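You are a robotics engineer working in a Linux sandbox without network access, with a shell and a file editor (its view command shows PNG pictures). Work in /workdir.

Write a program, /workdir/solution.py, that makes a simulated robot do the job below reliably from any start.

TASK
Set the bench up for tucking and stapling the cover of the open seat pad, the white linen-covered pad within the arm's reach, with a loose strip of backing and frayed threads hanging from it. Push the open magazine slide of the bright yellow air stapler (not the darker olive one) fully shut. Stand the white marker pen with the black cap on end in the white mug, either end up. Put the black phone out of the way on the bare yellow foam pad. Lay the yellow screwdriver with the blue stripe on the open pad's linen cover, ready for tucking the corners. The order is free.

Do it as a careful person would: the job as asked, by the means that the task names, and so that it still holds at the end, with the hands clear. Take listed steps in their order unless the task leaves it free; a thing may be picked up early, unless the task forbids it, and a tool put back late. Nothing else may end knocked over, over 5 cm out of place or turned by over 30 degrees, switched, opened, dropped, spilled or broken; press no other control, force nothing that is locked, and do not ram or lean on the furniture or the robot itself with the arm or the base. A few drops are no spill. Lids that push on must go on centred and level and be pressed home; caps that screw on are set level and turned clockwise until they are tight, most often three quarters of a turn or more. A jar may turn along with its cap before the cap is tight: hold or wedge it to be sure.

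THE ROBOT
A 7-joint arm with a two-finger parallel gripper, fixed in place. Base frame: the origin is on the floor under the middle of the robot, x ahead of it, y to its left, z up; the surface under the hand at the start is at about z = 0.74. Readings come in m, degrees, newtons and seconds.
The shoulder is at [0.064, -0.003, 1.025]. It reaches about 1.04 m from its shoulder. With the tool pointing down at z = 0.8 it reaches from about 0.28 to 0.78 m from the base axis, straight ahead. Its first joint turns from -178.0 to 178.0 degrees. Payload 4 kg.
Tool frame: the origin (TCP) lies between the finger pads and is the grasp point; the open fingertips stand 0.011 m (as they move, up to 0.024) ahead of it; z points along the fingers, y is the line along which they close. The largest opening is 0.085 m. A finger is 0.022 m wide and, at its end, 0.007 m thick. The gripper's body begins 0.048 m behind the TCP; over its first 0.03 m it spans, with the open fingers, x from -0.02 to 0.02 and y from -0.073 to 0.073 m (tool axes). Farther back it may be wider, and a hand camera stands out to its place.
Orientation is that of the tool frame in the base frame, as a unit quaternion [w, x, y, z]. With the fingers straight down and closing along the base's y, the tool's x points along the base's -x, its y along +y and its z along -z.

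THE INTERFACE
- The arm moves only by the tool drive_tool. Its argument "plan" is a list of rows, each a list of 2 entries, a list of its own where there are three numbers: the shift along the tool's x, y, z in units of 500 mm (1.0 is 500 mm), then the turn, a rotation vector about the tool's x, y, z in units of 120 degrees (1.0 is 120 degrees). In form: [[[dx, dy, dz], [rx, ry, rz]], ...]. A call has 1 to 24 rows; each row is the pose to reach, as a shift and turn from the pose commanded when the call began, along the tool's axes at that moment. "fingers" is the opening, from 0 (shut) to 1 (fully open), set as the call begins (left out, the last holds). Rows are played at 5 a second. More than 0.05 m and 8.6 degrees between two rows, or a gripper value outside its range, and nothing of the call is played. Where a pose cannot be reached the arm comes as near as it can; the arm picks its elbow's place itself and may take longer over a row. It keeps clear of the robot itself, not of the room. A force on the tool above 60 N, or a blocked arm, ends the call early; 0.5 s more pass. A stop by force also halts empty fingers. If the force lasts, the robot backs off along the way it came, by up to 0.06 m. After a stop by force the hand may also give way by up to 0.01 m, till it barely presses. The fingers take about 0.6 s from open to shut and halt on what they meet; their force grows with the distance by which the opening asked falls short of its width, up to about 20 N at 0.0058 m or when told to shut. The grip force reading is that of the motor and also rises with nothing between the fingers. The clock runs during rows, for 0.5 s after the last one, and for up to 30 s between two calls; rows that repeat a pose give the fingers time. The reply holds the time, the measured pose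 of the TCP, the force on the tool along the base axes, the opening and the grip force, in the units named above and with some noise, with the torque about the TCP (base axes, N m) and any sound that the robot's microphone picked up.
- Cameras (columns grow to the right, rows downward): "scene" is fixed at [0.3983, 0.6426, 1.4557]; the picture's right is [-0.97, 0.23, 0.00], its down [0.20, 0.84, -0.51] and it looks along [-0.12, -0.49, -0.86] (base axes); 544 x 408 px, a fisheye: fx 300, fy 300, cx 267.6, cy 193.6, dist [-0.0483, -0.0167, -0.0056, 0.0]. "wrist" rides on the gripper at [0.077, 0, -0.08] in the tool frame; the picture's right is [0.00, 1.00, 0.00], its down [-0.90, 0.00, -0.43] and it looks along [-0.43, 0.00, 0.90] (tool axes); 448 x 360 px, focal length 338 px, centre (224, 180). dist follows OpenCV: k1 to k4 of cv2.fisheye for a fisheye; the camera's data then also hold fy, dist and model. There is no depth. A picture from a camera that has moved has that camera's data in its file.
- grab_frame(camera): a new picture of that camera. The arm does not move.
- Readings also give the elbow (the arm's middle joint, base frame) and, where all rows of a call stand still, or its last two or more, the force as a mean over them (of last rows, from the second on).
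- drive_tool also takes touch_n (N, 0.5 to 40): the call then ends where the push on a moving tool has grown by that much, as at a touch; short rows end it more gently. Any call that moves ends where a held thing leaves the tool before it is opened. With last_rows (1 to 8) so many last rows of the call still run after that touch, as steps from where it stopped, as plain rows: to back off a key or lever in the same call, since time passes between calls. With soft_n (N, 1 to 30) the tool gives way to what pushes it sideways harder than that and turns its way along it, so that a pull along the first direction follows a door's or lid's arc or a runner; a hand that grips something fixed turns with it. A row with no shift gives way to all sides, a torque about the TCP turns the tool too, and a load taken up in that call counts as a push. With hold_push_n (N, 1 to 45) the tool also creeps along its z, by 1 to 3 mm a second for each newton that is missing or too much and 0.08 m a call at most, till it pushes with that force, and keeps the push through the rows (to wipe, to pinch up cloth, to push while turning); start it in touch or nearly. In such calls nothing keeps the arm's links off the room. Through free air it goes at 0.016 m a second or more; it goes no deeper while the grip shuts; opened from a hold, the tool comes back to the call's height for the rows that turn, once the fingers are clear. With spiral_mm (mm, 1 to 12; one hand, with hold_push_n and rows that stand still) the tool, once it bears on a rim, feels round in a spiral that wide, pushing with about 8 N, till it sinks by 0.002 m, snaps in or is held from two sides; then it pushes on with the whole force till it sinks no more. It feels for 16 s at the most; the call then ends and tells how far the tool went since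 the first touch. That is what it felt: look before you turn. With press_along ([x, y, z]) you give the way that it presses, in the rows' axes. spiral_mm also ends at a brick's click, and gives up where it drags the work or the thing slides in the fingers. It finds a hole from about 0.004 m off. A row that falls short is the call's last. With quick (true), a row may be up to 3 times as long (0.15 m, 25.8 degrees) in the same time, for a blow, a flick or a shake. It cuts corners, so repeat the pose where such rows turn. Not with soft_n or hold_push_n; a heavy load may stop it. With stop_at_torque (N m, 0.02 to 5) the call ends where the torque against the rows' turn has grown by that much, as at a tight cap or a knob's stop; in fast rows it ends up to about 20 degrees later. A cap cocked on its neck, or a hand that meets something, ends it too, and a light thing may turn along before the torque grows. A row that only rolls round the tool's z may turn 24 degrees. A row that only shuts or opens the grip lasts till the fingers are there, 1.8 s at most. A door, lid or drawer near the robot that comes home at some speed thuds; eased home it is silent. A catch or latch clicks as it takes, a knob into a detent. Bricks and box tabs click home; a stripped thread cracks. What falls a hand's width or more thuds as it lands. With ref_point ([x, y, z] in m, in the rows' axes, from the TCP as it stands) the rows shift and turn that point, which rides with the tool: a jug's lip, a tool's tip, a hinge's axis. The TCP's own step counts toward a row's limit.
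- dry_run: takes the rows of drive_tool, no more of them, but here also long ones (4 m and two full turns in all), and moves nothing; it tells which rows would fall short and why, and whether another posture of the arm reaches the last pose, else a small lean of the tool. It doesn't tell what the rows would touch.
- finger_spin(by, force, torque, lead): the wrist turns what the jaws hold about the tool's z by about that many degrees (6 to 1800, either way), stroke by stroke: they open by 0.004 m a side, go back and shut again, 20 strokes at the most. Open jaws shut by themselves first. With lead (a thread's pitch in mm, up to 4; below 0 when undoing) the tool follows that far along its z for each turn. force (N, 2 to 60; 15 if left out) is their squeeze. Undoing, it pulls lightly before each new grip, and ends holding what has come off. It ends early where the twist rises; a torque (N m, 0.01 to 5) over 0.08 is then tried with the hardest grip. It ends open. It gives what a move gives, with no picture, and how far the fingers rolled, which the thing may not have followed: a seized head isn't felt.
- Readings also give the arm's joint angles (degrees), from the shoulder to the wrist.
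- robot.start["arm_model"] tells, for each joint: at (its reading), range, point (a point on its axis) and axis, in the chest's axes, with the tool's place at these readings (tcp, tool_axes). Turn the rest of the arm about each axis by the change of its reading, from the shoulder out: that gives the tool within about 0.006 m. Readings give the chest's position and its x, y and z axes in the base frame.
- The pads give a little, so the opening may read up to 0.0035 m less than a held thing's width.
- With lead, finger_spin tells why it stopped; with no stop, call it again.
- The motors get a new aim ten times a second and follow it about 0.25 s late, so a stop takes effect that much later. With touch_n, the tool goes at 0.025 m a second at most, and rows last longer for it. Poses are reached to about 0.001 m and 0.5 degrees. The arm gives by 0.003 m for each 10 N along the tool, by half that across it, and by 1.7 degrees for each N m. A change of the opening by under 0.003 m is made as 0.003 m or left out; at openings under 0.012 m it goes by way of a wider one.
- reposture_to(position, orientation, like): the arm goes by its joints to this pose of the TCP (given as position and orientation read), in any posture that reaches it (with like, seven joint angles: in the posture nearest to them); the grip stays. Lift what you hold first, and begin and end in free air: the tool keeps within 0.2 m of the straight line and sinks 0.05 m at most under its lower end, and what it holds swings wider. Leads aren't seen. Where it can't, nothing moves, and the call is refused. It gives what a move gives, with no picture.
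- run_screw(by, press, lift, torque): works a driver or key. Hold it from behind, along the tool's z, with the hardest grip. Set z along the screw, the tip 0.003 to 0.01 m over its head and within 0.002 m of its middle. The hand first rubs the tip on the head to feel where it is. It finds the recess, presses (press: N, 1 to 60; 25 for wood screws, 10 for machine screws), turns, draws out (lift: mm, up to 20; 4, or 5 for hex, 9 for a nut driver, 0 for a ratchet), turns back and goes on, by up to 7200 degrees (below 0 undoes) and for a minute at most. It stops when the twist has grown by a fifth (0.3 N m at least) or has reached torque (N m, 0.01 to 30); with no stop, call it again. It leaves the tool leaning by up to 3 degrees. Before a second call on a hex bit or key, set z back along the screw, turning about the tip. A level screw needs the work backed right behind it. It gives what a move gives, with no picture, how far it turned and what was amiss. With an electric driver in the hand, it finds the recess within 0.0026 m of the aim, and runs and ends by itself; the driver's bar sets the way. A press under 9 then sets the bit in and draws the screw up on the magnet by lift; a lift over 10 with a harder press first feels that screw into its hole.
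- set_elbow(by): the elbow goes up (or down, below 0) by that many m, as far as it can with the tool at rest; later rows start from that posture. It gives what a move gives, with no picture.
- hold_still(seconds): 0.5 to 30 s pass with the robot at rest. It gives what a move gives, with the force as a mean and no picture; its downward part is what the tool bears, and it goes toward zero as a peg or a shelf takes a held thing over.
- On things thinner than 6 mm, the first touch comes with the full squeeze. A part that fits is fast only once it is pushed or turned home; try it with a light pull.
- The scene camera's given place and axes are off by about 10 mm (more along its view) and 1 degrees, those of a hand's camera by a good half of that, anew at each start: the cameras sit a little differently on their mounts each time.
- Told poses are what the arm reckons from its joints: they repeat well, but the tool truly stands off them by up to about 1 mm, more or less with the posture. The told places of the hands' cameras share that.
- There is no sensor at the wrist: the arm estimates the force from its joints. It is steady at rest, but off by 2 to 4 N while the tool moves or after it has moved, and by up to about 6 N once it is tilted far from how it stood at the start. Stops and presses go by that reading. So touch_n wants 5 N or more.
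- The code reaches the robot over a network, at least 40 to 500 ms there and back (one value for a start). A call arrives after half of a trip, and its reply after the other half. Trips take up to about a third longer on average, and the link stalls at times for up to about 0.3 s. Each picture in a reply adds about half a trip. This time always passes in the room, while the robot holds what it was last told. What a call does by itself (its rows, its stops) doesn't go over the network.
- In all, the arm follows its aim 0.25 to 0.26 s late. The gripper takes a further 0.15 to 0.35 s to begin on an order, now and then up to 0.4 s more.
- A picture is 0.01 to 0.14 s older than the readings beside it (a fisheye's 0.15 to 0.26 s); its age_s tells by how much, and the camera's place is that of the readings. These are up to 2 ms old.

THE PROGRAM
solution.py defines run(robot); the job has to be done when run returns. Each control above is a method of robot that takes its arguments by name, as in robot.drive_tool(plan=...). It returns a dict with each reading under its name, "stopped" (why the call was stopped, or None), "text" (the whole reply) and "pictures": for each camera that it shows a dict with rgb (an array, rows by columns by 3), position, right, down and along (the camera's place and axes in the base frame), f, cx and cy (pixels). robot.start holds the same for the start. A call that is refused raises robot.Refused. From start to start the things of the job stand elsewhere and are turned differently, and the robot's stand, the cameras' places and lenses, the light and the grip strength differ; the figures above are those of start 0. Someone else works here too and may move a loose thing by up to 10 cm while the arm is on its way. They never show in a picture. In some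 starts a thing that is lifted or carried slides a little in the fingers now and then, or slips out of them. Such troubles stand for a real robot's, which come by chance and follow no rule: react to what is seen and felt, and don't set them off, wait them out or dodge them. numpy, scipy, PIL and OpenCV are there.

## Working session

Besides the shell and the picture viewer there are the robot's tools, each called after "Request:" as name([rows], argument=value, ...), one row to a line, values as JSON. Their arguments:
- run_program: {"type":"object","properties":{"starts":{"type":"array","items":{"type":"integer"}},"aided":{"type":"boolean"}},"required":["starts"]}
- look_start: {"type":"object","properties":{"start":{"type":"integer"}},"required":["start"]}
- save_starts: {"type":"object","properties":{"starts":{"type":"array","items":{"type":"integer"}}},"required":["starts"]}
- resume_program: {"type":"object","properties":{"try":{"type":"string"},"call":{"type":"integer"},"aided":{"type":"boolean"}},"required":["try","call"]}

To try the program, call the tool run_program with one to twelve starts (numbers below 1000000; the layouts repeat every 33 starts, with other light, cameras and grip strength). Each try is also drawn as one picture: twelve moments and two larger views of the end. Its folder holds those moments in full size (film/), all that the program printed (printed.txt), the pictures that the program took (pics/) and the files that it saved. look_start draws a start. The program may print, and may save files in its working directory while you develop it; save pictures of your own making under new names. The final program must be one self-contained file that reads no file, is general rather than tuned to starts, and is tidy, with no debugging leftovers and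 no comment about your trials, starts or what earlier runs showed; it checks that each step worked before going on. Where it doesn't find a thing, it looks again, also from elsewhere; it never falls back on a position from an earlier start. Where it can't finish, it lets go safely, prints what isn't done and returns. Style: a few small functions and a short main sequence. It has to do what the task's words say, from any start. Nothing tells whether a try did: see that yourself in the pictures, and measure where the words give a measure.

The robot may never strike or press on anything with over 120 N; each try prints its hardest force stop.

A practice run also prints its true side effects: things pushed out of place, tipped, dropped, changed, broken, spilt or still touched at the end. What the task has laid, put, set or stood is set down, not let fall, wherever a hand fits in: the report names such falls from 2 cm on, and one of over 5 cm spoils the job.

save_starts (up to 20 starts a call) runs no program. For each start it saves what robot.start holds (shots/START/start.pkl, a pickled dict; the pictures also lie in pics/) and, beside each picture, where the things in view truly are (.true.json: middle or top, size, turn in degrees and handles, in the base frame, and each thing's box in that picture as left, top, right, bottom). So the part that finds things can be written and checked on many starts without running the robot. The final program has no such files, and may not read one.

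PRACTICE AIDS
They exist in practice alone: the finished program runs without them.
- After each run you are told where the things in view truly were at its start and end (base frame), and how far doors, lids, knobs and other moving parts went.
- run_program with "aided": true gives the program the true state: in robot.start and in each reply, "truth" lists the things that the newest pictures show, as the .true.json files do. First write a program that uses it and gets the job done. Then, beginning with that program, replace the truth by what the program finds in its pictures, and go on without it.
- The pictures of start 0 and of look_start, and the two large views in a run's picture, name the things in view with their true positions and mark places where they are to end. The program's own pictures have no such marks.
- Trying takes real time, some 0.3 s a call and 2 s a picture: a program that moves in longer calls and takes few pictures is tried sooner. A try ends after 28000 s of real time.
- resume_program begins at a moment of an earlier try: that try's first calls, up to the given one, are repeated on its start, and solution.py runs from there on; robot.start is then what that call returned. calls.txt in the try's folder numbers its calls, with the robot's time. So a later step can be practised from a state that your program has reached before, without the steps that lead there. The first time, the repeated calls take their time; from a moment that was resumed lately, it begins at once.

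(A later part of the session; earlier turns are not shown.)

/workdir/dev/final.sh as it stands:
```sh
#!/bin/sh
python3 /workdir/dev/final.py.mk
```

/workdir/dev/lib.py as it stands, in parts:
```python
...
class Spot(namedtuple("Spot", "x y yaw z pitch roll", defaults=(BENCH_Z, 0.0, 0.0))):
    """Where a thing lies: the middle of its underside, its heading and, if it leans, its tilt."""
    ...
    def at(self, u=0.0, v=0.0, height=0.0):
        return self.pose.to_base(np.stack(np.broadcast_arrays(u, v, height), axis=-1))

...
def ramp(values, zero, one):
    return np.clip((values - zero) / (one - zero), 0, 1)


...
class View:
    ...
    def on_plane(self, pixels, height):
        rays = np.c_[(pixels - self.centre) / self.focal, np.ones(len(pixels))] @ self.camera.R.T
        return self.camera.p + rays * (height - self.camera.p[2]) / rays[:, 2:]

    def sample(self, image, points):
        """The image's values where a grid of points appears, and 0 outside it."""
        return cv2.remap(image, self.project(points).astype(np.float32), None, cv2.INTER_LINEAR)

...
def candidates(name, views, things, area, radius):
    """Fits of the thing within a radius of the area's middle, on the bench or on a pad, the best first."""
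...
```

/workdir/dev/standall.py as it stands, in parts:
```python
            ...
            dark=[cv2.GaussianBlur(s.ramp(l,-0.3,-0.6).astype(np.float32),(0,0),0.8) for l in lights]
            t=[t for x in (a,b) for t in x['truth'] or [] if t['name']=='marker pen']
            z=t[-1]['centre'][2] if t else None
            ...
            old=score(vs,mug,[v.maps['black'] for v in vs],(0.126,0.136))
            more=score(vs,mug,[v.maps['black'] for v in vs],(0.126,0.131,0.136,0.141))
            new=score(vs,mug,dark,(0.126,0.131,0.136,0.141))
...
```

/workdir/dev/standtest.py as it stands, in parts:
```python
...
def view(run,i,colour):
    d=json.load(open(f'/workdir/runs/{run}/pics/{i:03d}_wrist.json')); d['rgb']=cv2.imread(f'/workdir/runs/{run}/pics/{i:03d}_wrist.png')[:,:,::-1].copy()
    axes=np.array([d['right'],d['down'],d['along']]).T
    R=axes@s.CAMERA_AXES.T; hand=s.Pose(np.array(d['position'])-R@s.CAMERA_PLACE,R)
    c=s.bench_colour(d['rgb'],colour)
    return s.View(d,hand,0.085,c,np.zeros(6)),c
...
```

```bash
cd /workdir; python3 - <<'E'
s=open('dev/standall.py').read()
a=s.index("            lights=");b=s.index("            t=[t for")
s=s[:a]+"""            tones=[np.log((cv2.GaussianBlur(v.rgb.astype(np.float32),(0,0),0.8)+4)/np.float32(x['colour'])) for v,x in zip(vs,(a,b))]
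            dark=[cv2.GaussianBlur((s.ramp(t[...,1],-0.25,-0.55)*s.ramp(t[...,2]-t[...,1],-0.05,-0.12)).astype(np.float32),(0,0),0.8) for t in tones]
"""+s[b:]
open('dev/standall.py','w').write(s)
E
python3 dev/standall.py > /tmp/st.txt; awk '$4!="0.814" && $4!="0.813" && $4!="0.812" && $4!="0.815"' /tmp/st.txt | sort -k12 -n | tail -8; echo; awk '$4=="0.814"|| $4=="0.813"|| $4=="0.812"|| $4=="0.815"' /tmp/st.txt | sort -k12 -n | head -8
cat > /tmp/t.py <<'E'
import sys; sys.path.insert(0,'/workdir/dev'); sys.argv=sys.argv[:1]
from standtest import *
col=np.array([105.,115,135])
for top,a,b in ((234,239,245),(322,327,332)):
    vs=[];cs=[]
    for i in (top,a,b):
        v,col=view('030_start110',i,col); vs.append(v); cs.append(col)
    c=vs[0].on_plane(np.array([[224,146.]]),0.74)[0]
    mug=s.candidates('mug',[vs[0]],{},s.Spot(c[0],c[1],0),0.1)[0].spot
    grid=np.meshgrid(*[np.linspace(-0.055,0.055,45)]*2)
    tones=[np.log((cv2.GaussianBlur(v.rgb.astype(np.float32),(0,0),0.8)+4)/np.float32(c)) for v,c in zip(vs[1:],cs[1:])]
    dark=[cv2.GaussianBlur((s.ramp(t[...,1],-0.25,-0.55)*s.ramp(t[...,2]-t[...,1],-0.05,-0.12)).astype(np.float32),(0,0),0.8) for t in tones]
    for h in (0.131,0.136,0.141,0.144,0.147,0.15):
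        print(h,[round(float(cv2.blur(np.min([v.sample(m*v.free,mug.at(*grid,h)) for v,m in zip(vs[1:],maps)],axis=0),(4,4)).max()),2) for maps in ([v.maps['black'] for v in vs[1:]],dark)])
E
python3 /tmp/t.py
```

```text
025_start34 87 z 0.807 d 0.079 old 0.26 more 0.26 dark 0.81
025_start34 102 z 0.807 d 0.079 old 0.29 more 0.29 dark 0.82
025_start34 155 z 0.807 d 0.079 old 0.24 more 0.24 dark 0.82
025_start34 217 z 0.807 d 0.079 old 0.27 more 0.27 dark 0.82
025_start34 64 z 0.807 d 0.079 old 0.28 more 0.28 dark 0.82
025_start34 34 z 0.807 d 0.079 old 0.26 more 0.26 dark 0.83
025_start34 79 z 0.807 d 0.079 old 0.29 more 0.29 dark 0.83
025_start34 185 z 0.807 d 0.079 old 0.26 more 0.26 dark 0.84

020_start35 61 z 0.814 d 0.02 old 0.91 more 0.91 dark 0.82
020_start35 67 z 0.814 d 0.019 old 0.92 more 0.92 dark 0.85
025_start66 66 z 0.814 d 0.002 old 0.95 more 0.96 dark 0.86
025_start32 38 z 0.814 d 0.004 old 0.96 more 0.96 dark 0.89
025_start28 58 z 0.814 d 0.005 old 0.96 more 0.96 dark 0.91
025_start28 66 z 0.814 d 0.005 old 0.93 more 0.93 dark 0.91
025_start32 46 z 0.814 d 0.004 old 0.96 more 0.96 dark 0.91
025_start66 58 z 0.814 d 0.002 old 0.97 more 0.97 dark 0.91
0.131 [0.0, 0.0]
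0.136 [0.2, 0.23]
0.141 [0.65, 0.98]
0.144 [0.86, 0.9]
0.147 [0.77, 0.61]
0.15 [0.57, 0.4]
0.131 [0.0, 0.0]
0.136 [0.22, 0.28]
0.141 [0.77, 0.97]
0.144 [0.89, 0.92]
0.147 [0.76, 0.58]
0.15 [0.53, 0.36]
```

```bash
cd /workdir; sed -i "s/more=score(vs,mug,\[v.maps\['black'\] for v in vs\],(0.126,0.131,0.136,0.141))/more=score(vs,mug,[v.maps['black'] for v in vs],np.linspace(0.124,0.144,6))/" dev/standall.py; python3 dev/standall.py > /tmp/st.txt; awk '$4!="0.814" && $4!="0.813" && $4!="0.812" && $4!="0.815"' /tmp/st.txt | sort -k10 -n | tail -6; echo; awk '$4=="0.814"|| $4=="0.813"|| $4=="0.812"|| $4=="0.815"' /tmp/st.txt | sort -k10 -n | head -6; sed -n 278,292p src/30_see.py
```

```text
027_start67 229 z 0.807 d 0.08 old 0.42 more 0.48 dark 0.16
027_start67 181 z 0.807 d 0.08 old 0.41 more 0.49 dark 0.14
027_start67 69 z 0.807 d 0.08 old 0.45 more 0.50 dark 0.18
027_start67 93 z 0.807 d 0.08 old 0.41 more 0.50 dark 0.15
022_start35 57 z 0.749 d 0.206 old 0.42 more 0.51 dark 0.25
027_start67 53 z 0.807 d 0.08 old 0.43 more 0.52 dark 0.17

026_start44 41 z 0.814 d 0.001 old 0.89 more 0.89 dark 0.96
026_start44 49 z 0.814 d 0.001 old 0.91 more 0.91 dark 0.97
020_start35 61 z 0.814 d 0.02 old 0.91 more 0.93 dark 0.82
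025_start28 66 z 0.814 d 0.005 old 0.93 more 0.93 dark 0.91
020_start35 67 z 0.814 d 0.019 old 0.92 more 0.94 dark 0.85
026_start34 48 z 0.814 d 0.003 old 0.95 more 0.95 dark 0.91
    return total < 0.85 * count or Search("mug", [view], {}).fit(mug).spot.distance(mug) > 0.011


def marker_stands(views, mug):
    """Whether slanting views agree on a place well above the mug's rim where the marker's black end shows."""
    grid, darkest = np.meshgrid(*[np.linspace(-0.055, 0.055, 45)] * 2), 0.0
    for height in (0.126, 0.136):
        black = [view.sample(view.maps["black"] * view.free, mug.at(*grid, height)) for view in views]
        darkest = max(darkest, cv2.blur(np.min(black, axis=0), (4, 4)).max())
    debug("STANDS", darkest)  # DEV
    return darkest > 0.7


def fit_mount(name, views, spots, things, mount):
    """The camera's offset from its told pose that makes its sightings of one thing agree, and the misfit left."""
```

```bash
cd /workdir; sed -i 's/    for height in (0.126, 0.136):/    for height in np.linspace(0.124, 0.144, 6):/' src/30_see.py; sh dev/final.sh; python3 dev/lint.py; diff dev/final.py solution.py; cp dev/final.py solution.py; md5sum solution.py
```

```text
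unused ['run']
undefined []
736c736
<     for height in np.linspace(0.124, 0.144, 6):
---
>     for height in (0.126, 0.136):
601e8e060244ade4cbd12f027af897e3  solution.py
```

Request:
run_program(starts=[132,133,135,136,138,139,141,142,144,145,147,148])

```text
start 132: the program ran to its end; ended at 493 s after 228 calls; force stops 0; side effects: none; picture: runs/031_start132/film.png
truly, at the start (base frame, m): yellow air stapler magazine slide middle [0.322, 0.297, 0.762], slid to 0.08 (shut 0.0, open 0.11); mobile phone middle [0.55, 0.173, 0.745], turned -149.0 degrees; foam of the bare seat pad top [0.763, 0.623, 0.796], turned -49.0 degrees; marker pen middle [0.662, 0.024, 0.749], turned -40.0 degrees; mug middle [0.779, 0.067, 0.787], turned -166.0 degrees; blue-striped screwdriver middle [0.42, 0.528, 0.755], turned -45.0 degrees; linen cover middle [-0.023, 0.754, 0.778], its own corners [[-0.336, 0.604, 0.743], [0.074, 0.461, 0.751], [0.269, 0.859, 0.742], [-0.108, 1.051, 0.742]], 83% lying open
truly, at the end (base frame, m): yellow air stapler magazine slide middle [0.379, 0.353, 0.762], slid to -0.0 (shut 0.0, open 0.11); mobile phone middle [0.726, 0.568, 0.802], turned -50.0 degrees; foam of the bare seat pad top [0.763, 0.623, 0.796], turned -49.0 degrees; marker pen middle [0.796, 0.073, 0.814], turned -34.0 degrees; mug middle [0.779, 0.067, 0.787], turned -166.0 degrees; linen cover middle [-0.023, 0.754, 0.778], its own corners [[-0.336, 0.604, 0.744], [0.074, 0.461, 0.751], [0.269, 0.859, 0.742], [-0.108, 1.051, 0.742]], 83% lying open; staple strip middle [1.018, -0.028, 0.745], turned -33.0 degrees; staple strip middle [1.05, -0.06, 0.745], turned -53.0 degrees
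truly, parts that move: yellow air stapler magazine slide slides from 0 (shut) to 110 (open) mm: 80 at the start, -0 to 80 on the way, -0 at the end; yellow air stapler trigger turns from 0 (shut) to 14 (open) degrees: -0 at the start, -0 to -0 on the way, -0 at the end
Done: shut the stapler's magazine.
Done: lay the screwdriver on the linen pad.
Done: put the phone on the foam pad.
Done: stand the marker in the mug.

start 133: the program ran to its end; ended at 446 s after 217 calls; force stops 0; side effects: none; picture: runs/031_start133/film.png
truly, at the start (base frame, m): yellow air stapler magazine slide middle [0.538, -0.068, 0.762], slid to 0.08 (shut 0.0, open 0.11); mobile phone middle [0.518, -0.27, 0.745], turned 5.0 degrees; foam of the bare seat pad top [1.08, -0.15, 0.796], turned -94.0 degrees; marker pen middle [0.62, -0.478, 0.749], turned 52.0 degrees; mug middle [0.688, -0.336, 0.787], turned -28.0 degrees; blue-striped screwdriver middle [0.676, 0.137, 0.755], turned 167.0 degrees; linen cover middle [0.617, 0.499, 0.778], its own corners [[0.29, 0.614, 0.743], [0.478, 0.223, 0.751], [0.898, 0.367, 0.742], [0.767, 0.769, 0.742]], 83% lying open; yellow air stapler hose coupler middle [0.519, 0.01, 0.762], turned -90.0 degrees; backing strip middle [0.388, 0.424, 0.718], its own corners [[0.307, 0.59, 0.681], [0.42, 0.242, 0.681], [0.468, 0.257, 0.753], [0.355, 0.606, 0.753]], 60% lying open; yellow air stapler middle [0.645, -0.009, 0.762], turned -90.0 degrees; yellow air stapler trigger middle [0.673, -0.03, 0.762], turned to -0.0 degrees (shut 0.0, open 14.0)
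truly, at the end (base frame, m): yellow air stapler magazine slide middle [0.618, -0.068, 0.762], slid to -0.0 (shut 0.0, open 0.11); mobile phone middle [0.977, -0.05, 0.8], turned 90.0 degrees; foam of the bare seat pad top [1.08, -0.15, 0.796], turned -94.0 degrees; marker pen middle [0.674, -0.327, 0.814], turned 46.0 degrees; mug middle [0.688, -0.336, 0.787], turned -28.0 degrees; blue-striped screwdriver middle [0.523, 0.465, 0.811], turned -80.0 degrees; linen cover middle [0.617, 0.499, 0.778], its own corners [[0.288, 0.615, 0.747], [0.478, 0.223, 0.751], [0.898, 0.367, 0.742], [0.767, 0.769, 0.742]], 83% lying open
truly, parts that move: yellow air stapler magazine slide slides from 0 (shut) to 110 (open) mm: 80 at the start, -0 to 80 on the way, -0 at the end; yellow air stapler trigger turns from 0 (shut) to 14 (open) degrees: -0 at the start, -0 to -0 on the way, -0 at the end; olive air stapler magazine slide slides from 0 (shut) to 110 (open) mm: 0 at the start, 0 to 0 on the way, 0 at the end
Done: shut the stapler's magazine.
Done: lay the screwdriver on the linen pad.
Done: put the phone on the foam pad.
Done: stand the marker in the mug.

start 135: the program ran to its end; ended at 477 s after 228 calls; force stops 0; side effects: none; picture: runs/031_start135/film.png
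truly, at the start (base frame, m): yellow air stapler magazine slide middle [0.393, 0.297, 0.762], slid to 0.08 (shut 0.0, open 0.11); mobile phone middle [0.518, 0.19, 0.745], turned -23.0 degrees; foam of the bare seat pad top [0.834, 0.622, 0.796], turned -49.0 degrees; marker pen middle [0.617, 0.076, 0.749], turned -23.0 degrees; mug middle [0.754, 0.201, 0.787], turned 30.0 degrees; blue-striped screwdriver middle [0.491, 0.528, 0.755], turned -45.0 degrees; linen cover middle [0.049, 0.754, 0.778], its own corners [[-0.265, 0.604, 0.743], [0.145, 0.461, 0.751], [0.34, 0.859, 0.742], [-0.037, 1.051, 0.742]], 83% lying open; yellow air stapler hose coupler middle [0.325, 0.339, 0.762], turned -45.0 degrees
truly, at the end (base frame, m): yellow air stapler magazine slide middle [0.45, 0.353, 0.762], slid to -0.0 (shut 0.0, open 0.11); mobile phone middle [0.751, 0.591, 0.801], turned -50.0 degrees; foam of the bare seat pad top [0.834, 0.622, 0.796], turned -49.0 degrees; marker pen middle [0.736, 0.189, 0.814], turned 47.0 degrees; mug middle [0.754, 0.201, 0.787], turned 30.0 degrees; blue-striped screwdriver middle [0.162, 0.712, 0.811], turned 60.0 degrees; linen cover middle [0.048, 0.754, 0.778], its own corners [[-0.266, 0.603, 0.747], [0.145, 0.461, 0.751], [0.34, 0.859, 0.742], [-0.037, 1.051, 0.742]], 83% lying open
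truly, parts that move: yellow air stapler magazine slide slides from 0 (shut) to 110 (open) mm: 80 at the start, -0 to 80 on the way, -0 at the end; yellow air stapler trigger turns from 0 (shut) to 14 (open) degrees: -0 at the start, -0 to -0 on the way, -0 at the end
Done: shut the stapler's magazine.
Done: lay the screwdriver on the linen pad.
Done: put the phone on the foam pad.
Done: stand the marker in the mug.

start 136: the program ran to its end; ended at 530 s after 257 calls; force stops 0; side effects: none; picture: runs/031_start136/film.png
truly, at the start (base frame, m): yellow air stapler magazine slide middle [0.488, -0.068, 0.762], slid to 0.08 (shut 0.0, open 0.11); mobile phone middle [0.544, -0.288, 0.745], turned -141.0 degrees; foam of the bare seat pad top [1.03, -0.15, 0.796], turned -94.0 degrees; marker pen middle [0.541, -0.464, 0.749], turned -81.0 degrees; mug middle [0.662, -0.518, 0.787], turned -104.0 degrees; blue-striped screwdriver middle [0.72, 0.026, 0.755], turned -90.0 degrees; linen cover middle [0.567, 0.499, 0.778], its own corners [[0.24, 0.614, 0.743], [0.428, 0.223, 0.751], [0.848, 0.367, 0.742], [0.717, 0.769, 0.742]], 83% lying open; yellow air stapler hose coupler middle [0.469, 0.01, 0.762], turned -90.0 degrees; yellow air stapler trigger middle [0.623, -0.03, 0.762], turned to -0.0 degrees (shut 0.0, open 14.0); loose thread middle [0.717, -0.126, 0.741]; yellow air stapler middle [0.595, -0.009, 0.762], turned -90.0 degrees
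truly, at the end (base frame, m): yellow air stapler magazine slide middle [0.568, -0.068, 0.762], slid to -0.0 (shut 0.0, open 0.11); mobile phone middle [0.977, -0.052, 0.801], turned -90.0 degrees; foam of the bare seat pad top [1.03, -0.15, 0.796], turned -94.0 degrees; marker pen middle [0.668, -0.498, 0.814], turned -5.0 degrees; mug middle [0.662, -0.518, 0.787], turned -104.0 degrees; blue-striped screwdriver middle [0.476, 0.463, 0.811], turned -70.0 degrees; linen cover middle [0.567, 0.499, 0.778], its own corners [[0.238, 0.615, 0.747], [0.428, 0.223, 0.751], [0.848, 0.367, 0.742], [0.717, 0.769, 0.742]], 83% lying open; staple strip middle [0.75, -0.79, 0.745], turned -78.0 degrees
truly, parts that move: yellow air stapler magazine slide slides from 0 (shut) to 110 (open) mm: 80 at the start, -0 to 80 on the way, -0 at the end; yellow air stapler trigger turns from 0 (shut) to 14 (open) degrees: -0 at the start, -0 to -0 on the way, -0 at the end; olive air stapler magazine slide slides from 0 (shut) to 110 (open) mm: 0 at the start, 0 to 0 on the way, 0 at the end; olive air stapler trigger turns from 0 (shut) to 14 (open) degrees: -0 at the start, -0 to -0 on the way, -0 at the end
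While trying to put the phone on the foam pad: the thing slipped out of the fingers.
Done: shut the stapler's magazine.
Done: lay the screwdriver on the linen pad.
Done: put the phone on the foam pad.
Done: stand the marker in the mug.

start 138: the program ran to its end; ended at 444 s after 216 calls; force stops 0; side effects: none; picture: runs/031_start138/film.png
truly, at the start (base frame, m): yellow air stapler magazine slide middle [0.488, -0.118, 0.762], slid to 0.08 (shut 0.0, open 0.11); mobile phone middle [0.489, -0.276, 0.745], turned -11.0 degrees; foam of the bare seat pad top [1.03, -0.2, 0.796], turned -94.0 degrees; marker pen middle [0.478, -0.544, 0.749], turned 179.0 degrees; mug middle [0.637, -0.582, 0.787], turned -66.0 degrees; blue-striped screwdriver middle [0.904, 0.108, 0.755], turned 0.0 degrees; linen cover middle [0.567, 0.449, 0.778], its own corners [[0.24, 0.564, 0.743], [0.428, 0.173, 0.751], [0.848, 0.317, 0.742], [0.717, 0.72, 0.742]], 83% lying open
truly, at the end (base frame, m): yellow air stapler magazine slide middle [0.568, -0.118, 0.762], slid to -0.0 (shut 0.0, open 0.11); mobile phone middle [0.954, -0.093, 0.801], turned -90.0 degrees; foam of the bare seat pad top [1.03, -0.2, 0.796], turned -94.0 degrees; marker pen middle [0.631, -0.574, 0.814], turned -78.0 degrees; mug middle [0.637, -0.582, 0.787], turned -66.0 degrees; blue-striped screwdriver middle [0.577, 0.466, 0.813], turned 40.0 degrees; linen cover middle [0.567, 0.449, 0.778], its own corners [[0.238, 0.565, 0.747], [0.428, 0.173, 0.751], [0.848, 0.317, 0.742], [0.717, 0.72, 0.742]], 83% lying open
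truly, parts that move: yellow air stapler magazine slide slides from 0 (shut) to 110 (open) mm: 80 at the start, -0 to 80 on the way, -0 at the end; yellow air stapler trigger turns from 0 (shut) to 14 (open) degrees: -0 at the start, -0 to -0 on the way, -0 at the end; olive air stapler magazine slide slides from 0 (shut) to 110 (open) mm: 0 at the start, 0 to 0 on the way, 0 at the end
Done: shut the stapler's magazine.
Done: lay the screwdriver on the linen pad.
Done: put the phone on the foam pad.
Done: stand the marker in the mug.

start 139: the program ran to its end; ended at 471 s after 226 calls; force stops 0; side effects: none; picture: runs/031_start139/film.png
truly, at the start (base frame, m): yellow air stapler magazine slide middle [0.464, 0.155, 0.762], slid to 0.08 (shut 0.0, open 0.11); mobile phone middle [0.665, 0.129, 0.745], turned 145.0 degrees; foam of the bare seat pad top [0.905, 0.481, 0.796], turned -49.0 degrees; marker pen middle [0.716, -0.112, 0.749], turned 121.0 degrees; mug middle [0.812, 0.032, 0.787], turned -150.0 degrees; blue-striped screwdriver middle [0.418, 0.41, 0.755], turned -128.0 degrees; linen cover middle [0.119, 0.612, 0.778], its own corners [[-0.194, 0.463, 0.743], [0.216, 0.319, 0.751], [0.41, 0.718, 0.742], [0.033, 0.91, 0.742]], 83% lying open; yellow air stapler hose coupler middle [0.395, 0.198, 0.762], turned -45.0 degrees
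truly, at the end (base frame, m): yellow air stapler magazine slide middle [0.52, 0.212, 0.762], slid to -0.0 (shut 0.0, open 0.11); mobile phone middle [0.814, 0.511, 0.801], turned 120.0 degrees; foam of the bare seat pad top [0.905, 0.481, 0.796], turned -49.0 degrees; marker pen middle [0.829, 0.046, 0.814], turned 52.0 degrees; mug middle [0.812, 0.032, 0.787], turned -150.0 degrees; blue-striped screwdriver middle [0.214, 0.567, 0.811], turned -110.0 degrees; linen cover middle [0.119, 0.612, 0.778], its own corners [[-0.196, 0.461, 0.748], [0.215, 0.319, 0.751], [0.41, 0.718, 0.742], [0.033, 0.91, 0.742]], 83% lying open
truly, parts that move: yellow air stapler magazine slide slides from 0 (shut) to 110 (open) mm: 80 at the start, -0 to 80 on the way, -0 at the end; yellow air stapler trigger turns from 0 (shut) to 14 (open) degrees: -0 at the start, -0 to -0 on the way, -0 at the end; olive air stapler magazine slide slides from 0 (shut) to 110 (open) mm: 0 at the start, 0 to 0 on the way, 0 at the end
Done: shut the stapler's magazine.
Done: lay the screwdriver on the linen pad.
Done: put the phone on the foam pad.
Done: stand the marker in the mug.

start 141: the program ran to its end; ended at 740 s after 297 calls; force stops 0; side effects: none; picture: runs/031_start141/film.png
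truly, at the start (base frame, m): yellow air stapler magazine slide middle [0.438, -0.068, 0.762], slid to 0.08 (shut 0.0, open 0.11); mobile phone middle [0.497, -0.229, 0.745], turned -91.0 degrees; foam of the bare seat pad top [0.98, -0.15, 0.796], turned -94.0 degrees; marker pen middle [0.442, -0.522, 0.749], turned 8.0 degrees; mug middle [0.567, -0.407, 0.787], turned -169.0 degrees; blue-striped screwdriver middle [0.589, 0.161, 0.755], turned -172.0 degrees; linen cover middle [0.517, 0.499, 0.778], its own corners [[0.19, 0.614, 0.743], [0.378, 0.223, 0.751], [0.798, 0.367, 0.742], [0.667, 0.769, 0.742]], 83% lying open; yellow air stapler hose coupler middle [0.419, 0.01, 0.762], turned -90.0 degrees; yellow air stapler trigger middle [0.573, -0.03, 0.762], turned to -0.0 degrees (shut 0.0, open 14.0); yellow air stapler middle [0.545, -0.009, 0.762], turned -90.0 degrees; loose thread middle [0.667, -0.126, 0.741]
truly, at the end (base frame, m): yellow air stapler magazine slide middle [0.518, -0.068, 0.762], slid to -0.0 (shut 0.0, open 0.11); mobile phone middle [0.948, -0.091, 0.802], turned -100.0 degrees; foam of the bare seat pad top [0.98, -0.15, 0.796], turned -94.0 degrees; marker pen middle [0.583, -0.4, 0.814], turned 15.0 degrees; mug middle [0.567, -0.407, 0.787], turned -169.0 degrees; blue-striped screwdriver middle [0.449, 0.474, 0.813], turned -91.0 degrees; linen cover middle [0.517, 0.499, 0.778], its own corners [[0.188, 0.615, 0.747], [0.378, 0.223, 0.751], [0.798, 0.367, 0.742], [0.667, 0.769, 0.742]], 83% lying open
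truly, parts that move: yellow air stapler magazine slide slides from 0 (shut) to 110 (open) mm: 80 at the start, -0 to 80 on the way, -0 at the end; yellow air stapler trigger turns from 0 (shut) to 14 (open) degrees: -0 at the start, -0 to -0 on the way, -0 at the end; olive air stapler magazine slide slides from 0 (shut) to 110 (open) mm: 0 at the start, 0 to 0 on the way, 0 at the end
While trying to put the phone on the foam pad: the phone has moved.
While trying to stand the marker in the mug: the thing slipped out of the fingers.
Done: shut the stapler's magazine.
Done: lay the screwdriver on the linen pad.
Done: put the phone on the foam pad.
Done: stand the marker in the mug.

start 142: the program ran to its end; ended at 543 s after 261 calls; force stops 0; side effects: none; picture: runs/031_start142/film.png
truly, at the start (base frame, m): yellow air stapler magazine slide middle [0.322, 0.297, 0.762], slid to 0.08 (shut 0.0, open 0.11); mobile phone middle [0.431, 0.191, 0.745], turned 145.0 degrees; foam of the bare seat pad top [0.763, 0.623, 0.796], turned -49.0 degrees; marker pen middle [0.602, 0.258, 0.749], turned -130.0 degrees; mug middle [0.64, 0.105, 0.787], turned 51.0 degrees; blue-striped screwdriver middle [0.222, 0.516, 0.755], turned -133.0 degrees; linen cover middle [-0.023, 0.754, 0.778], its own corners [[-0.336, 0.604, 0.743], [0.074, 0.461, 0.751], [0.269, 0.859, 0.742], [-0.108, 1.051, 0.742]], 83% lying open; yellow air stapler hose coupler middle [0.254, 0.339, 0.762], turned -45.0 degrees; yellow air stapler trigger middle [0.39, 0.42, 0.762], turned to -0.0 degrees (shut 0.0, open 14.0); yellow air stapler middle [0.356, 0.415, 0.762], turned -45.0 degrees
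truly, at the end (base frame, m): yellow air stapler magazine slide middle [0.379, 0.353, 0.762], slid to -0.0 (shut 0.0, open 0.11); mobile phone middle [0.721, 0.575, 0.802], turned -50.0 degrees; foam of the bare seat pad top [0.763, 0.623, 0.796], turned -49.0 degrees; marker pen middle [0.626, 0.092, 0.814], turned -37.0 degrees; mug middle [0.64, 0.105, 0.787], turned 51.0 degrees; blue-striped screwdriver middle [-0.063, 0.665, 0.811], turned 160.0 degrees; linen cover middle [-0.023, 0.754, 0.778], its own corners [[-0.337, 0.603, 0.747], [0.074, 0.461, 0.75], [0.269, 0.859, 0.742], [-0.108, 1.051, 0.742]], 83% lying open
truly, parts that move: yellow air stapler magazine slide slides from 0 (shut) to 110 (open) mm: 80 at the start, -0 to 80 on the way, -0 at the end; yellow air stapler trigger turns from 0 (shut) to 14 (open) degrees: -0 at the start, -0 to -0 on the way, -0 at the end
While trying to put the phone on the foam pad: the phone has moved.
Done: shut the stapler's magazine.
Done: lay the screwdriver on the linen pad.
Done: put the phone on the foam pad.
Done: stand the marker in the mug.

start 144: the program ran to its end; ended at 567 s after 246 calls; force stops 0; side effects: none; picture: runs/031_start144/film.png
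truly, at the start (base frame, m): yellow air stapler magazine slide middle [0.438, -0.068, 0.762], slid to 0.08 (shut 0.0, open 0.11); mobile phone middle [0.45, -0.212, 0.745], turned 81.0 degrees; foam of the bare seat pad top [0.98, -0.15, 0.796], turned -94.0 degrees; marker pen middle [0.48, -0.45, 0.749], turned -88.0 degrees; mug middle [0.619, -0.329, 0.787], turned 2.0 degrees; blue-striped screwdriver middle [0.788, 0.154, 0.755], turned -16.0 degrees; linen cover middle [0.517, 0.499, 0.778], its own corners [[0.19, 0.614, 0.743], [0.378, 0.223, 0.751], [0.798, 0.367, 0.742], [0.667, 0.769, 0.742]], 83% lying open; yellow air stapler trigger middle [0.573, -0.03, 0.762], turned to -0.0 degrees (shut 0.0, open 14.0); loose thread middle [0.667, -0.126, 0.741]; yellow air stapler hose coupler middle [0.419, 0.01, 0.762], turned -90.0 degrees; yellow air stapler middle [0.545, -0.009, 0.762], turned -90.0 degrees
truly, at the end (base frame, m): yellow air stapler magazine slide middle [0.518, -0.068, 0.762], slid to -0.0 (shut 0.0, open 0.11); mobile phone middle [0.921, -0.092, 0.801], turned -100.0 degrees; foam of the bare seat pad top [0.98, -0.15, 0.796], turned -94.0 degrees; marker pen middle [0.6, -0.326, 0.814], turned -85.0 degrees; mug middle [0.619, -0.329, 0.787], turned 2.0 degrees; blue-striped screwdriver middle [0.513, 0.545, 0.814], turned 21.0 degrees; linen cover middle [0.517, 0.499, 0.778], its own corners [[0.188, 0.615, 0.748], [0.378, 0.223, 0.751], [0.798, 0.367, 0.742], [0.667, 0.769, 0.742]], 83% lying open; loose thread middle [0.667, -0.126, 0.741]
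truly, parts that move: yellow air stapler magazine slide slides from 0 (shut) to 110 (open) mm: 80 at the start, -0 to 80 on the way, -0 at the end; yellow air stapler trigger turns from 0 (shut) to 14 (open) degrees: -0 at the start, -0 to -0 on the way, -0 at the end; olive air stapler magazine slide slides from 0 (shut) to 110 (open) mm: 0 at the start, 0 to 0 on the way, 0 at the end
Done: shut the stapler's magazine.
Done: lay the screwdriver on the linen pad.
Done: put the phone on the foam pad.
Done: stand the marker in the mug.

start 145: the program ran to its end; ended at 547 s after 218 calls; force stops 0; side effects: none; picture: runs/031_start145/film.png
truly, at the start (base frame, m): yellow air stapler magazine slide middle [0.438, -0.018, 0.762], slid to 0.08 (shut 0.0, open 0.11); mobile phone middle [0.482, -0.15, 0.745], turned 80.0 degrees; foam of the bare seat pad top [0.98, -0.1, 0.796], turned -94.0 degrees; marker pen middle [0.478, -0.37, 0.749], turned -25.0 degrees; mug middle [0.589, -0.255, 0.787], turned 180.0 degrees; blue-striped screwdriver middle [0.48, 0.185, 0.755], turned 165.0 degrees; linen cover middle [0.517, 0.549, 0.778], its own corners [[0.19, 0.664, 0.743], [0.378, 0.273, 0.751], [0.798, 0.417, 0.742], [0.667, 0.819, 0.742]], 83% lying open
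truly, at the end (base frame, m): yellow air stapler magazine slide middle [0.518, -0.018, 0.762], slid to -0.0 (shut 0.0, open 0.11); mobile phone middle [0.905, -0.047, 0.801], turned -90.0 degrees; foam of the bare seat pad top [0.98, -0.1, 0.796], turned -94.0 degrees; marker pen middle [0.606, -0.254, 0.814], turned -85.0 degrees; mug middle [0.589, -0.255, 0.787], turned 180.0 degrees; blue-striped screwdriver middle [0.457, 0.525, 0.813], turned 130.0 degrees; linen cover middle [0.517, 0.549, 0.778], its own corners [[0.189, 0.665, 0.746], [0.378, 0.273, 0.751], [0.798, 0.417, 0.742], [0.667, 0.819, 0.742]], 83% lying open; loose thread middle [0.667, -0.076, 0.741]; yellow air stapler trigger middle [0.573, 0.02, 0.762], turned to -0.0 degrees (shut 0.0, open 14.0)
truly, parts that move: yellow air stapler magazine slide slides from 0 (shut) to 110 (open) mm: 80 at the start, -0 to 80 on the way, -0 at the end; yellow air stapler trigger turns from 0 (shut) to 14 (open) degrees: -0 at the start, -0 to -0 on the way, -0 at the end; olive air stapler magazine slide slides from 0 (shut) to 110 (open) mm: 0 at the start, 0 to 0 on the way, 0 at the end
Done: shut the stapler's magazine.
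Done: lay the screwdriver on the linen pad.
Done: put the phone on the foam pad.
Done: stand the marker in the mug.

start 147: the program ran to its end; ended at 450 s after 214 calls; force stops 0; side effects: none; picture: runs/031_start147/film.png
truly, at the start (base frame, m): yellow air stapler magazine slide middle [0.388, -0.368, 0.762], slid to 0.08 (shut 0.0, open 0.11); mobile phone middle [0.529, -0.529, 0.745], turned 73.0 degrees; foam of the bare seat pad top [0.93, -0.45, 0.796], turned -94.0 degrees; marker pen middle [0.371, -0.8, 0.749], turned -84.0 degrees; mug middle [0.537, -0.761, 0.787], turned -22.0 degrees; blue-striped screwdriver middle [0.763, -0.163, 0.755], turned 1.0 degrees; linen cover middle [0.467, 0.199, 0.778], its own corners [[0.14, 0.314, 0.743], [0.328, -0.077, 0.751], [0.748, 0.067, 0.742], [0.617, 0.47, 0.742]], 83% lying open; yellow air stapler hose coupler middle [0.369, -0.29, 0.762], turned -90.0 degrees; yellow air stapler trigger middle [0.523, -0.33, 0.762], turned to -0.0 degrees (shut 0.0, open 14.0); yellow air stapler middle [0.495, -0.308, 0.762], turned -90.0 degrees
truly, at the end (base frame, m): yellow air stapler magazine slide middle [0.468, -0.368, 0.762], slid to -0.0 (shut 0.0, open 0.11); mobile phone middle [0.885, -0.39, 0.801], turned 60.0 degrees; foam of the bare seat pad top [0.93, -0.45, 0.796], turned -94.0 degrees; marker pen middle [0.518, -0.752, 0.814], turned -36.0 degrees; mug middle [0.537, -0.761, 0.787], turned -22.0 degrees; blue-striped screwdriver middle [0.496, 0.135, 0.812], turned 30.0 degrees; linen cover middle [0.467, 0.199, 0.778], its own corners [[0.139, 0.315, 0.746], [0.328, -0.077, 0.751], [0.748, 0.067, 0.742], [0.617, 0.47, 0.742]], 83% lying open
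truly, parts that move: yellow air stapler magazine slide slides from 0 (shut) to 110 (open) mm: 80 at the start, -0 to 80 on the way, -0 at the end; yellow air stapler trigger turns from 0 (shut) to 14 (open) degrees: -0 at the start, -0 to -0 on the way, -0 at the end; olive air stapler magazine slide slides from 0 (shut) to 110 (open) mm: 0 at the start, 0 to 0 on the way, 0 at the end
Done: shut the stapler's magazine.
Done: lay the screwdriver on the linen pad.
Done: put the phone on the foam pad.
Done: stand the marker in the mug.

start 148: the program ran to its end; ended at 507 s after 228 calls; force stops 0; side effects: none; picture: runs/031_start148/film.png
truly, at the start (base frame, m): yellow air stapler magazine slide middle [0.393, 0.297, 0.762], slid to 0.08 (shut 0.0, open 0.11); mobile phone middle [0.53, 0.249, 0.745], turned 148.0 degrees; foam of the bare seat pad top [0.834, 0.623, 0.796], turned -49.0 degrees; marker pen middle [0.628, 0.024, 0.749], turned 156.0 degrees; mug middle [0.658, 0.184, 0.787], turned -47.0 degrees; blue-striped screwdriver middle [0.478, 0.676, 0.755], turned 47.0 degrees; linen cover middle [0.048, 0.754, 0.778], its own corners [[-0.265, 0.604, 0.743], [0.145, 0.461, 0.751], [0.34, 0.859, 0.742], [-0.037, 1.051, 0.742]], 83% lying open
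truly, at the end (base frame, m): yellow air stapler magazine slide middle [0.449, 0.353, 0.762], slid to -0.0 (shut 0.0, open 0.11); mobile phone middle [0.752, 0.588, 0.801], turned 130.0 degrees; foam of the bare seat pad top [0.834, 0.623, 0.796], turned -49.0 degrees; marker pen middle [0.647, 0.201, 0.814], turned 58.0 degrees; mug middle [0.658, 0.184, 0.787], turned -47.0 degrees; linen cover middle [0.048, 0.754, 0.778], its own corners [[-0.266, 0.603, 0.746], [0.145, 0.461, 0.751], [0.34, 0.859, 0.742], [-0.037, 1.051, 0.742]], 83% lying open
truly, parts that move: yellow air stapler magazine slide slides from 0 (shut) to 110 (open) mm: 80 at the start, -0 to 80 on the way, -0 at the end; yellow air stapler trigger turns from 0 (shut) to 14 (open) degrees: -0 at the start, -0 to -0 on the way, -0 at the end
Done: shut the stapler's magazine.
Done: lay the screwdriver on the linen pad.
Done: put the phone on the foam pad.
Done: stand the marker in the mug.
```

View /workdir/runs/031_start132/film.png

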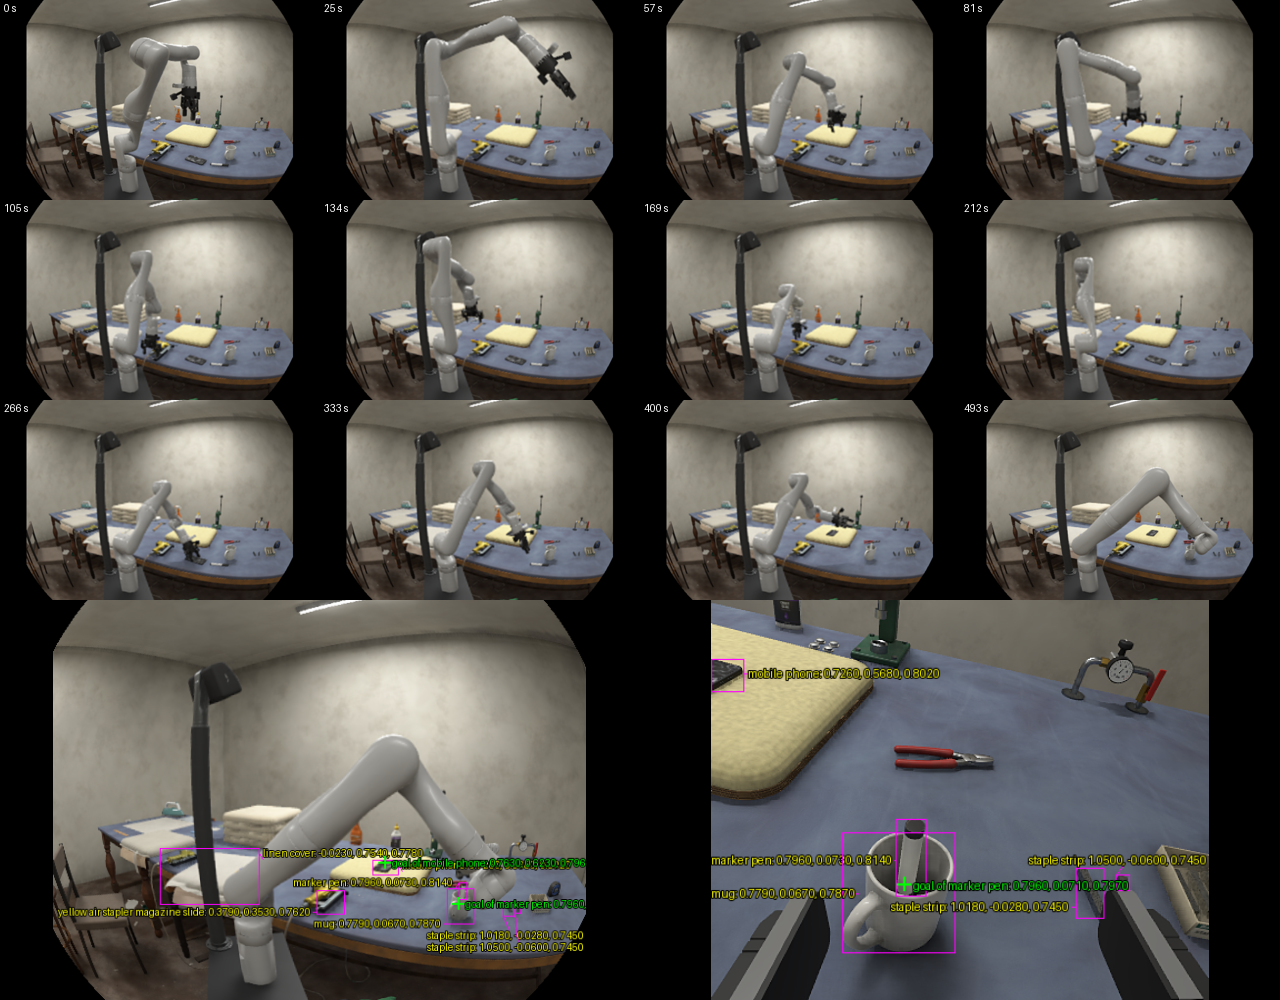

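View /workdir/runs/031_start141/film.png

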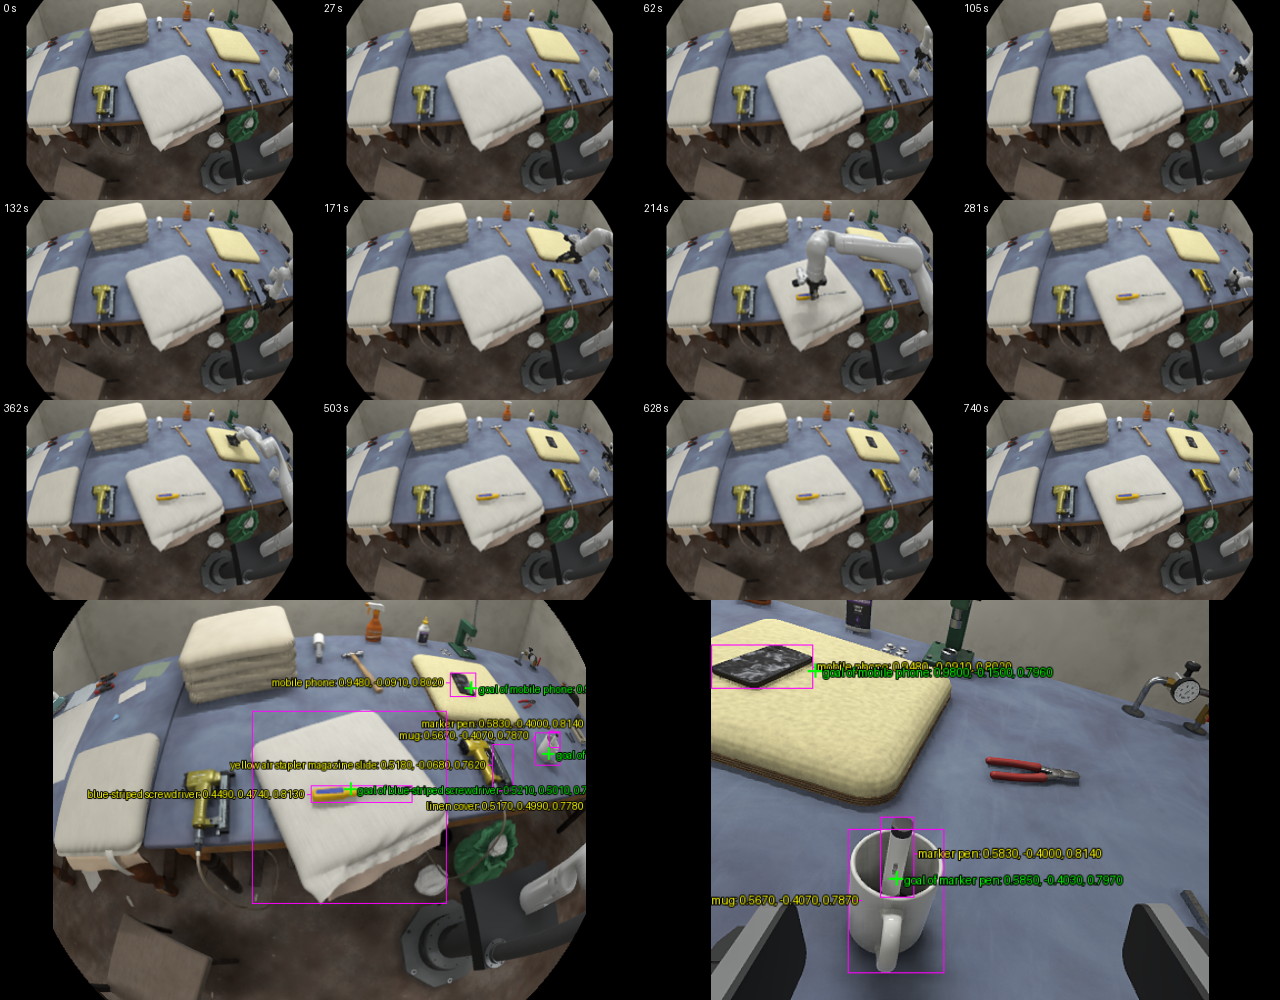

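```bash
cd /workdir; cat > dev/lastlooks.py <<'E'
import sys,glob,cv2,numpy as np
ims=[]
for r in sys.argv[1:]:
    fs=sorted(glob.glob(f'/workdir/runs/{r}/pics/*_wrist.png'))[-8:]
    for f in [fs[0],fs[1],fs[2],fs[4],fs[6],fs[7]]:
        im=cv2.resize(cv2.imread(f),None,fx=0.6,fy=0.6,interpolation=cv2.INTER_AREA); cv2.putText(im,r[4:]+' '+f[-13:-10],(3,13),0,0.45,(0,0,255),1); ims.append(im)
cv2.imwrite('/workdir/viz/a.png',np.vstack([np.hstack(ims[i:i+6]) for i in range(0,len(ims),6)]))
E
python3 dev/lastlooks.py 031_start132 031_start148 031_start136 031_start141
```

```text
(no output)
```

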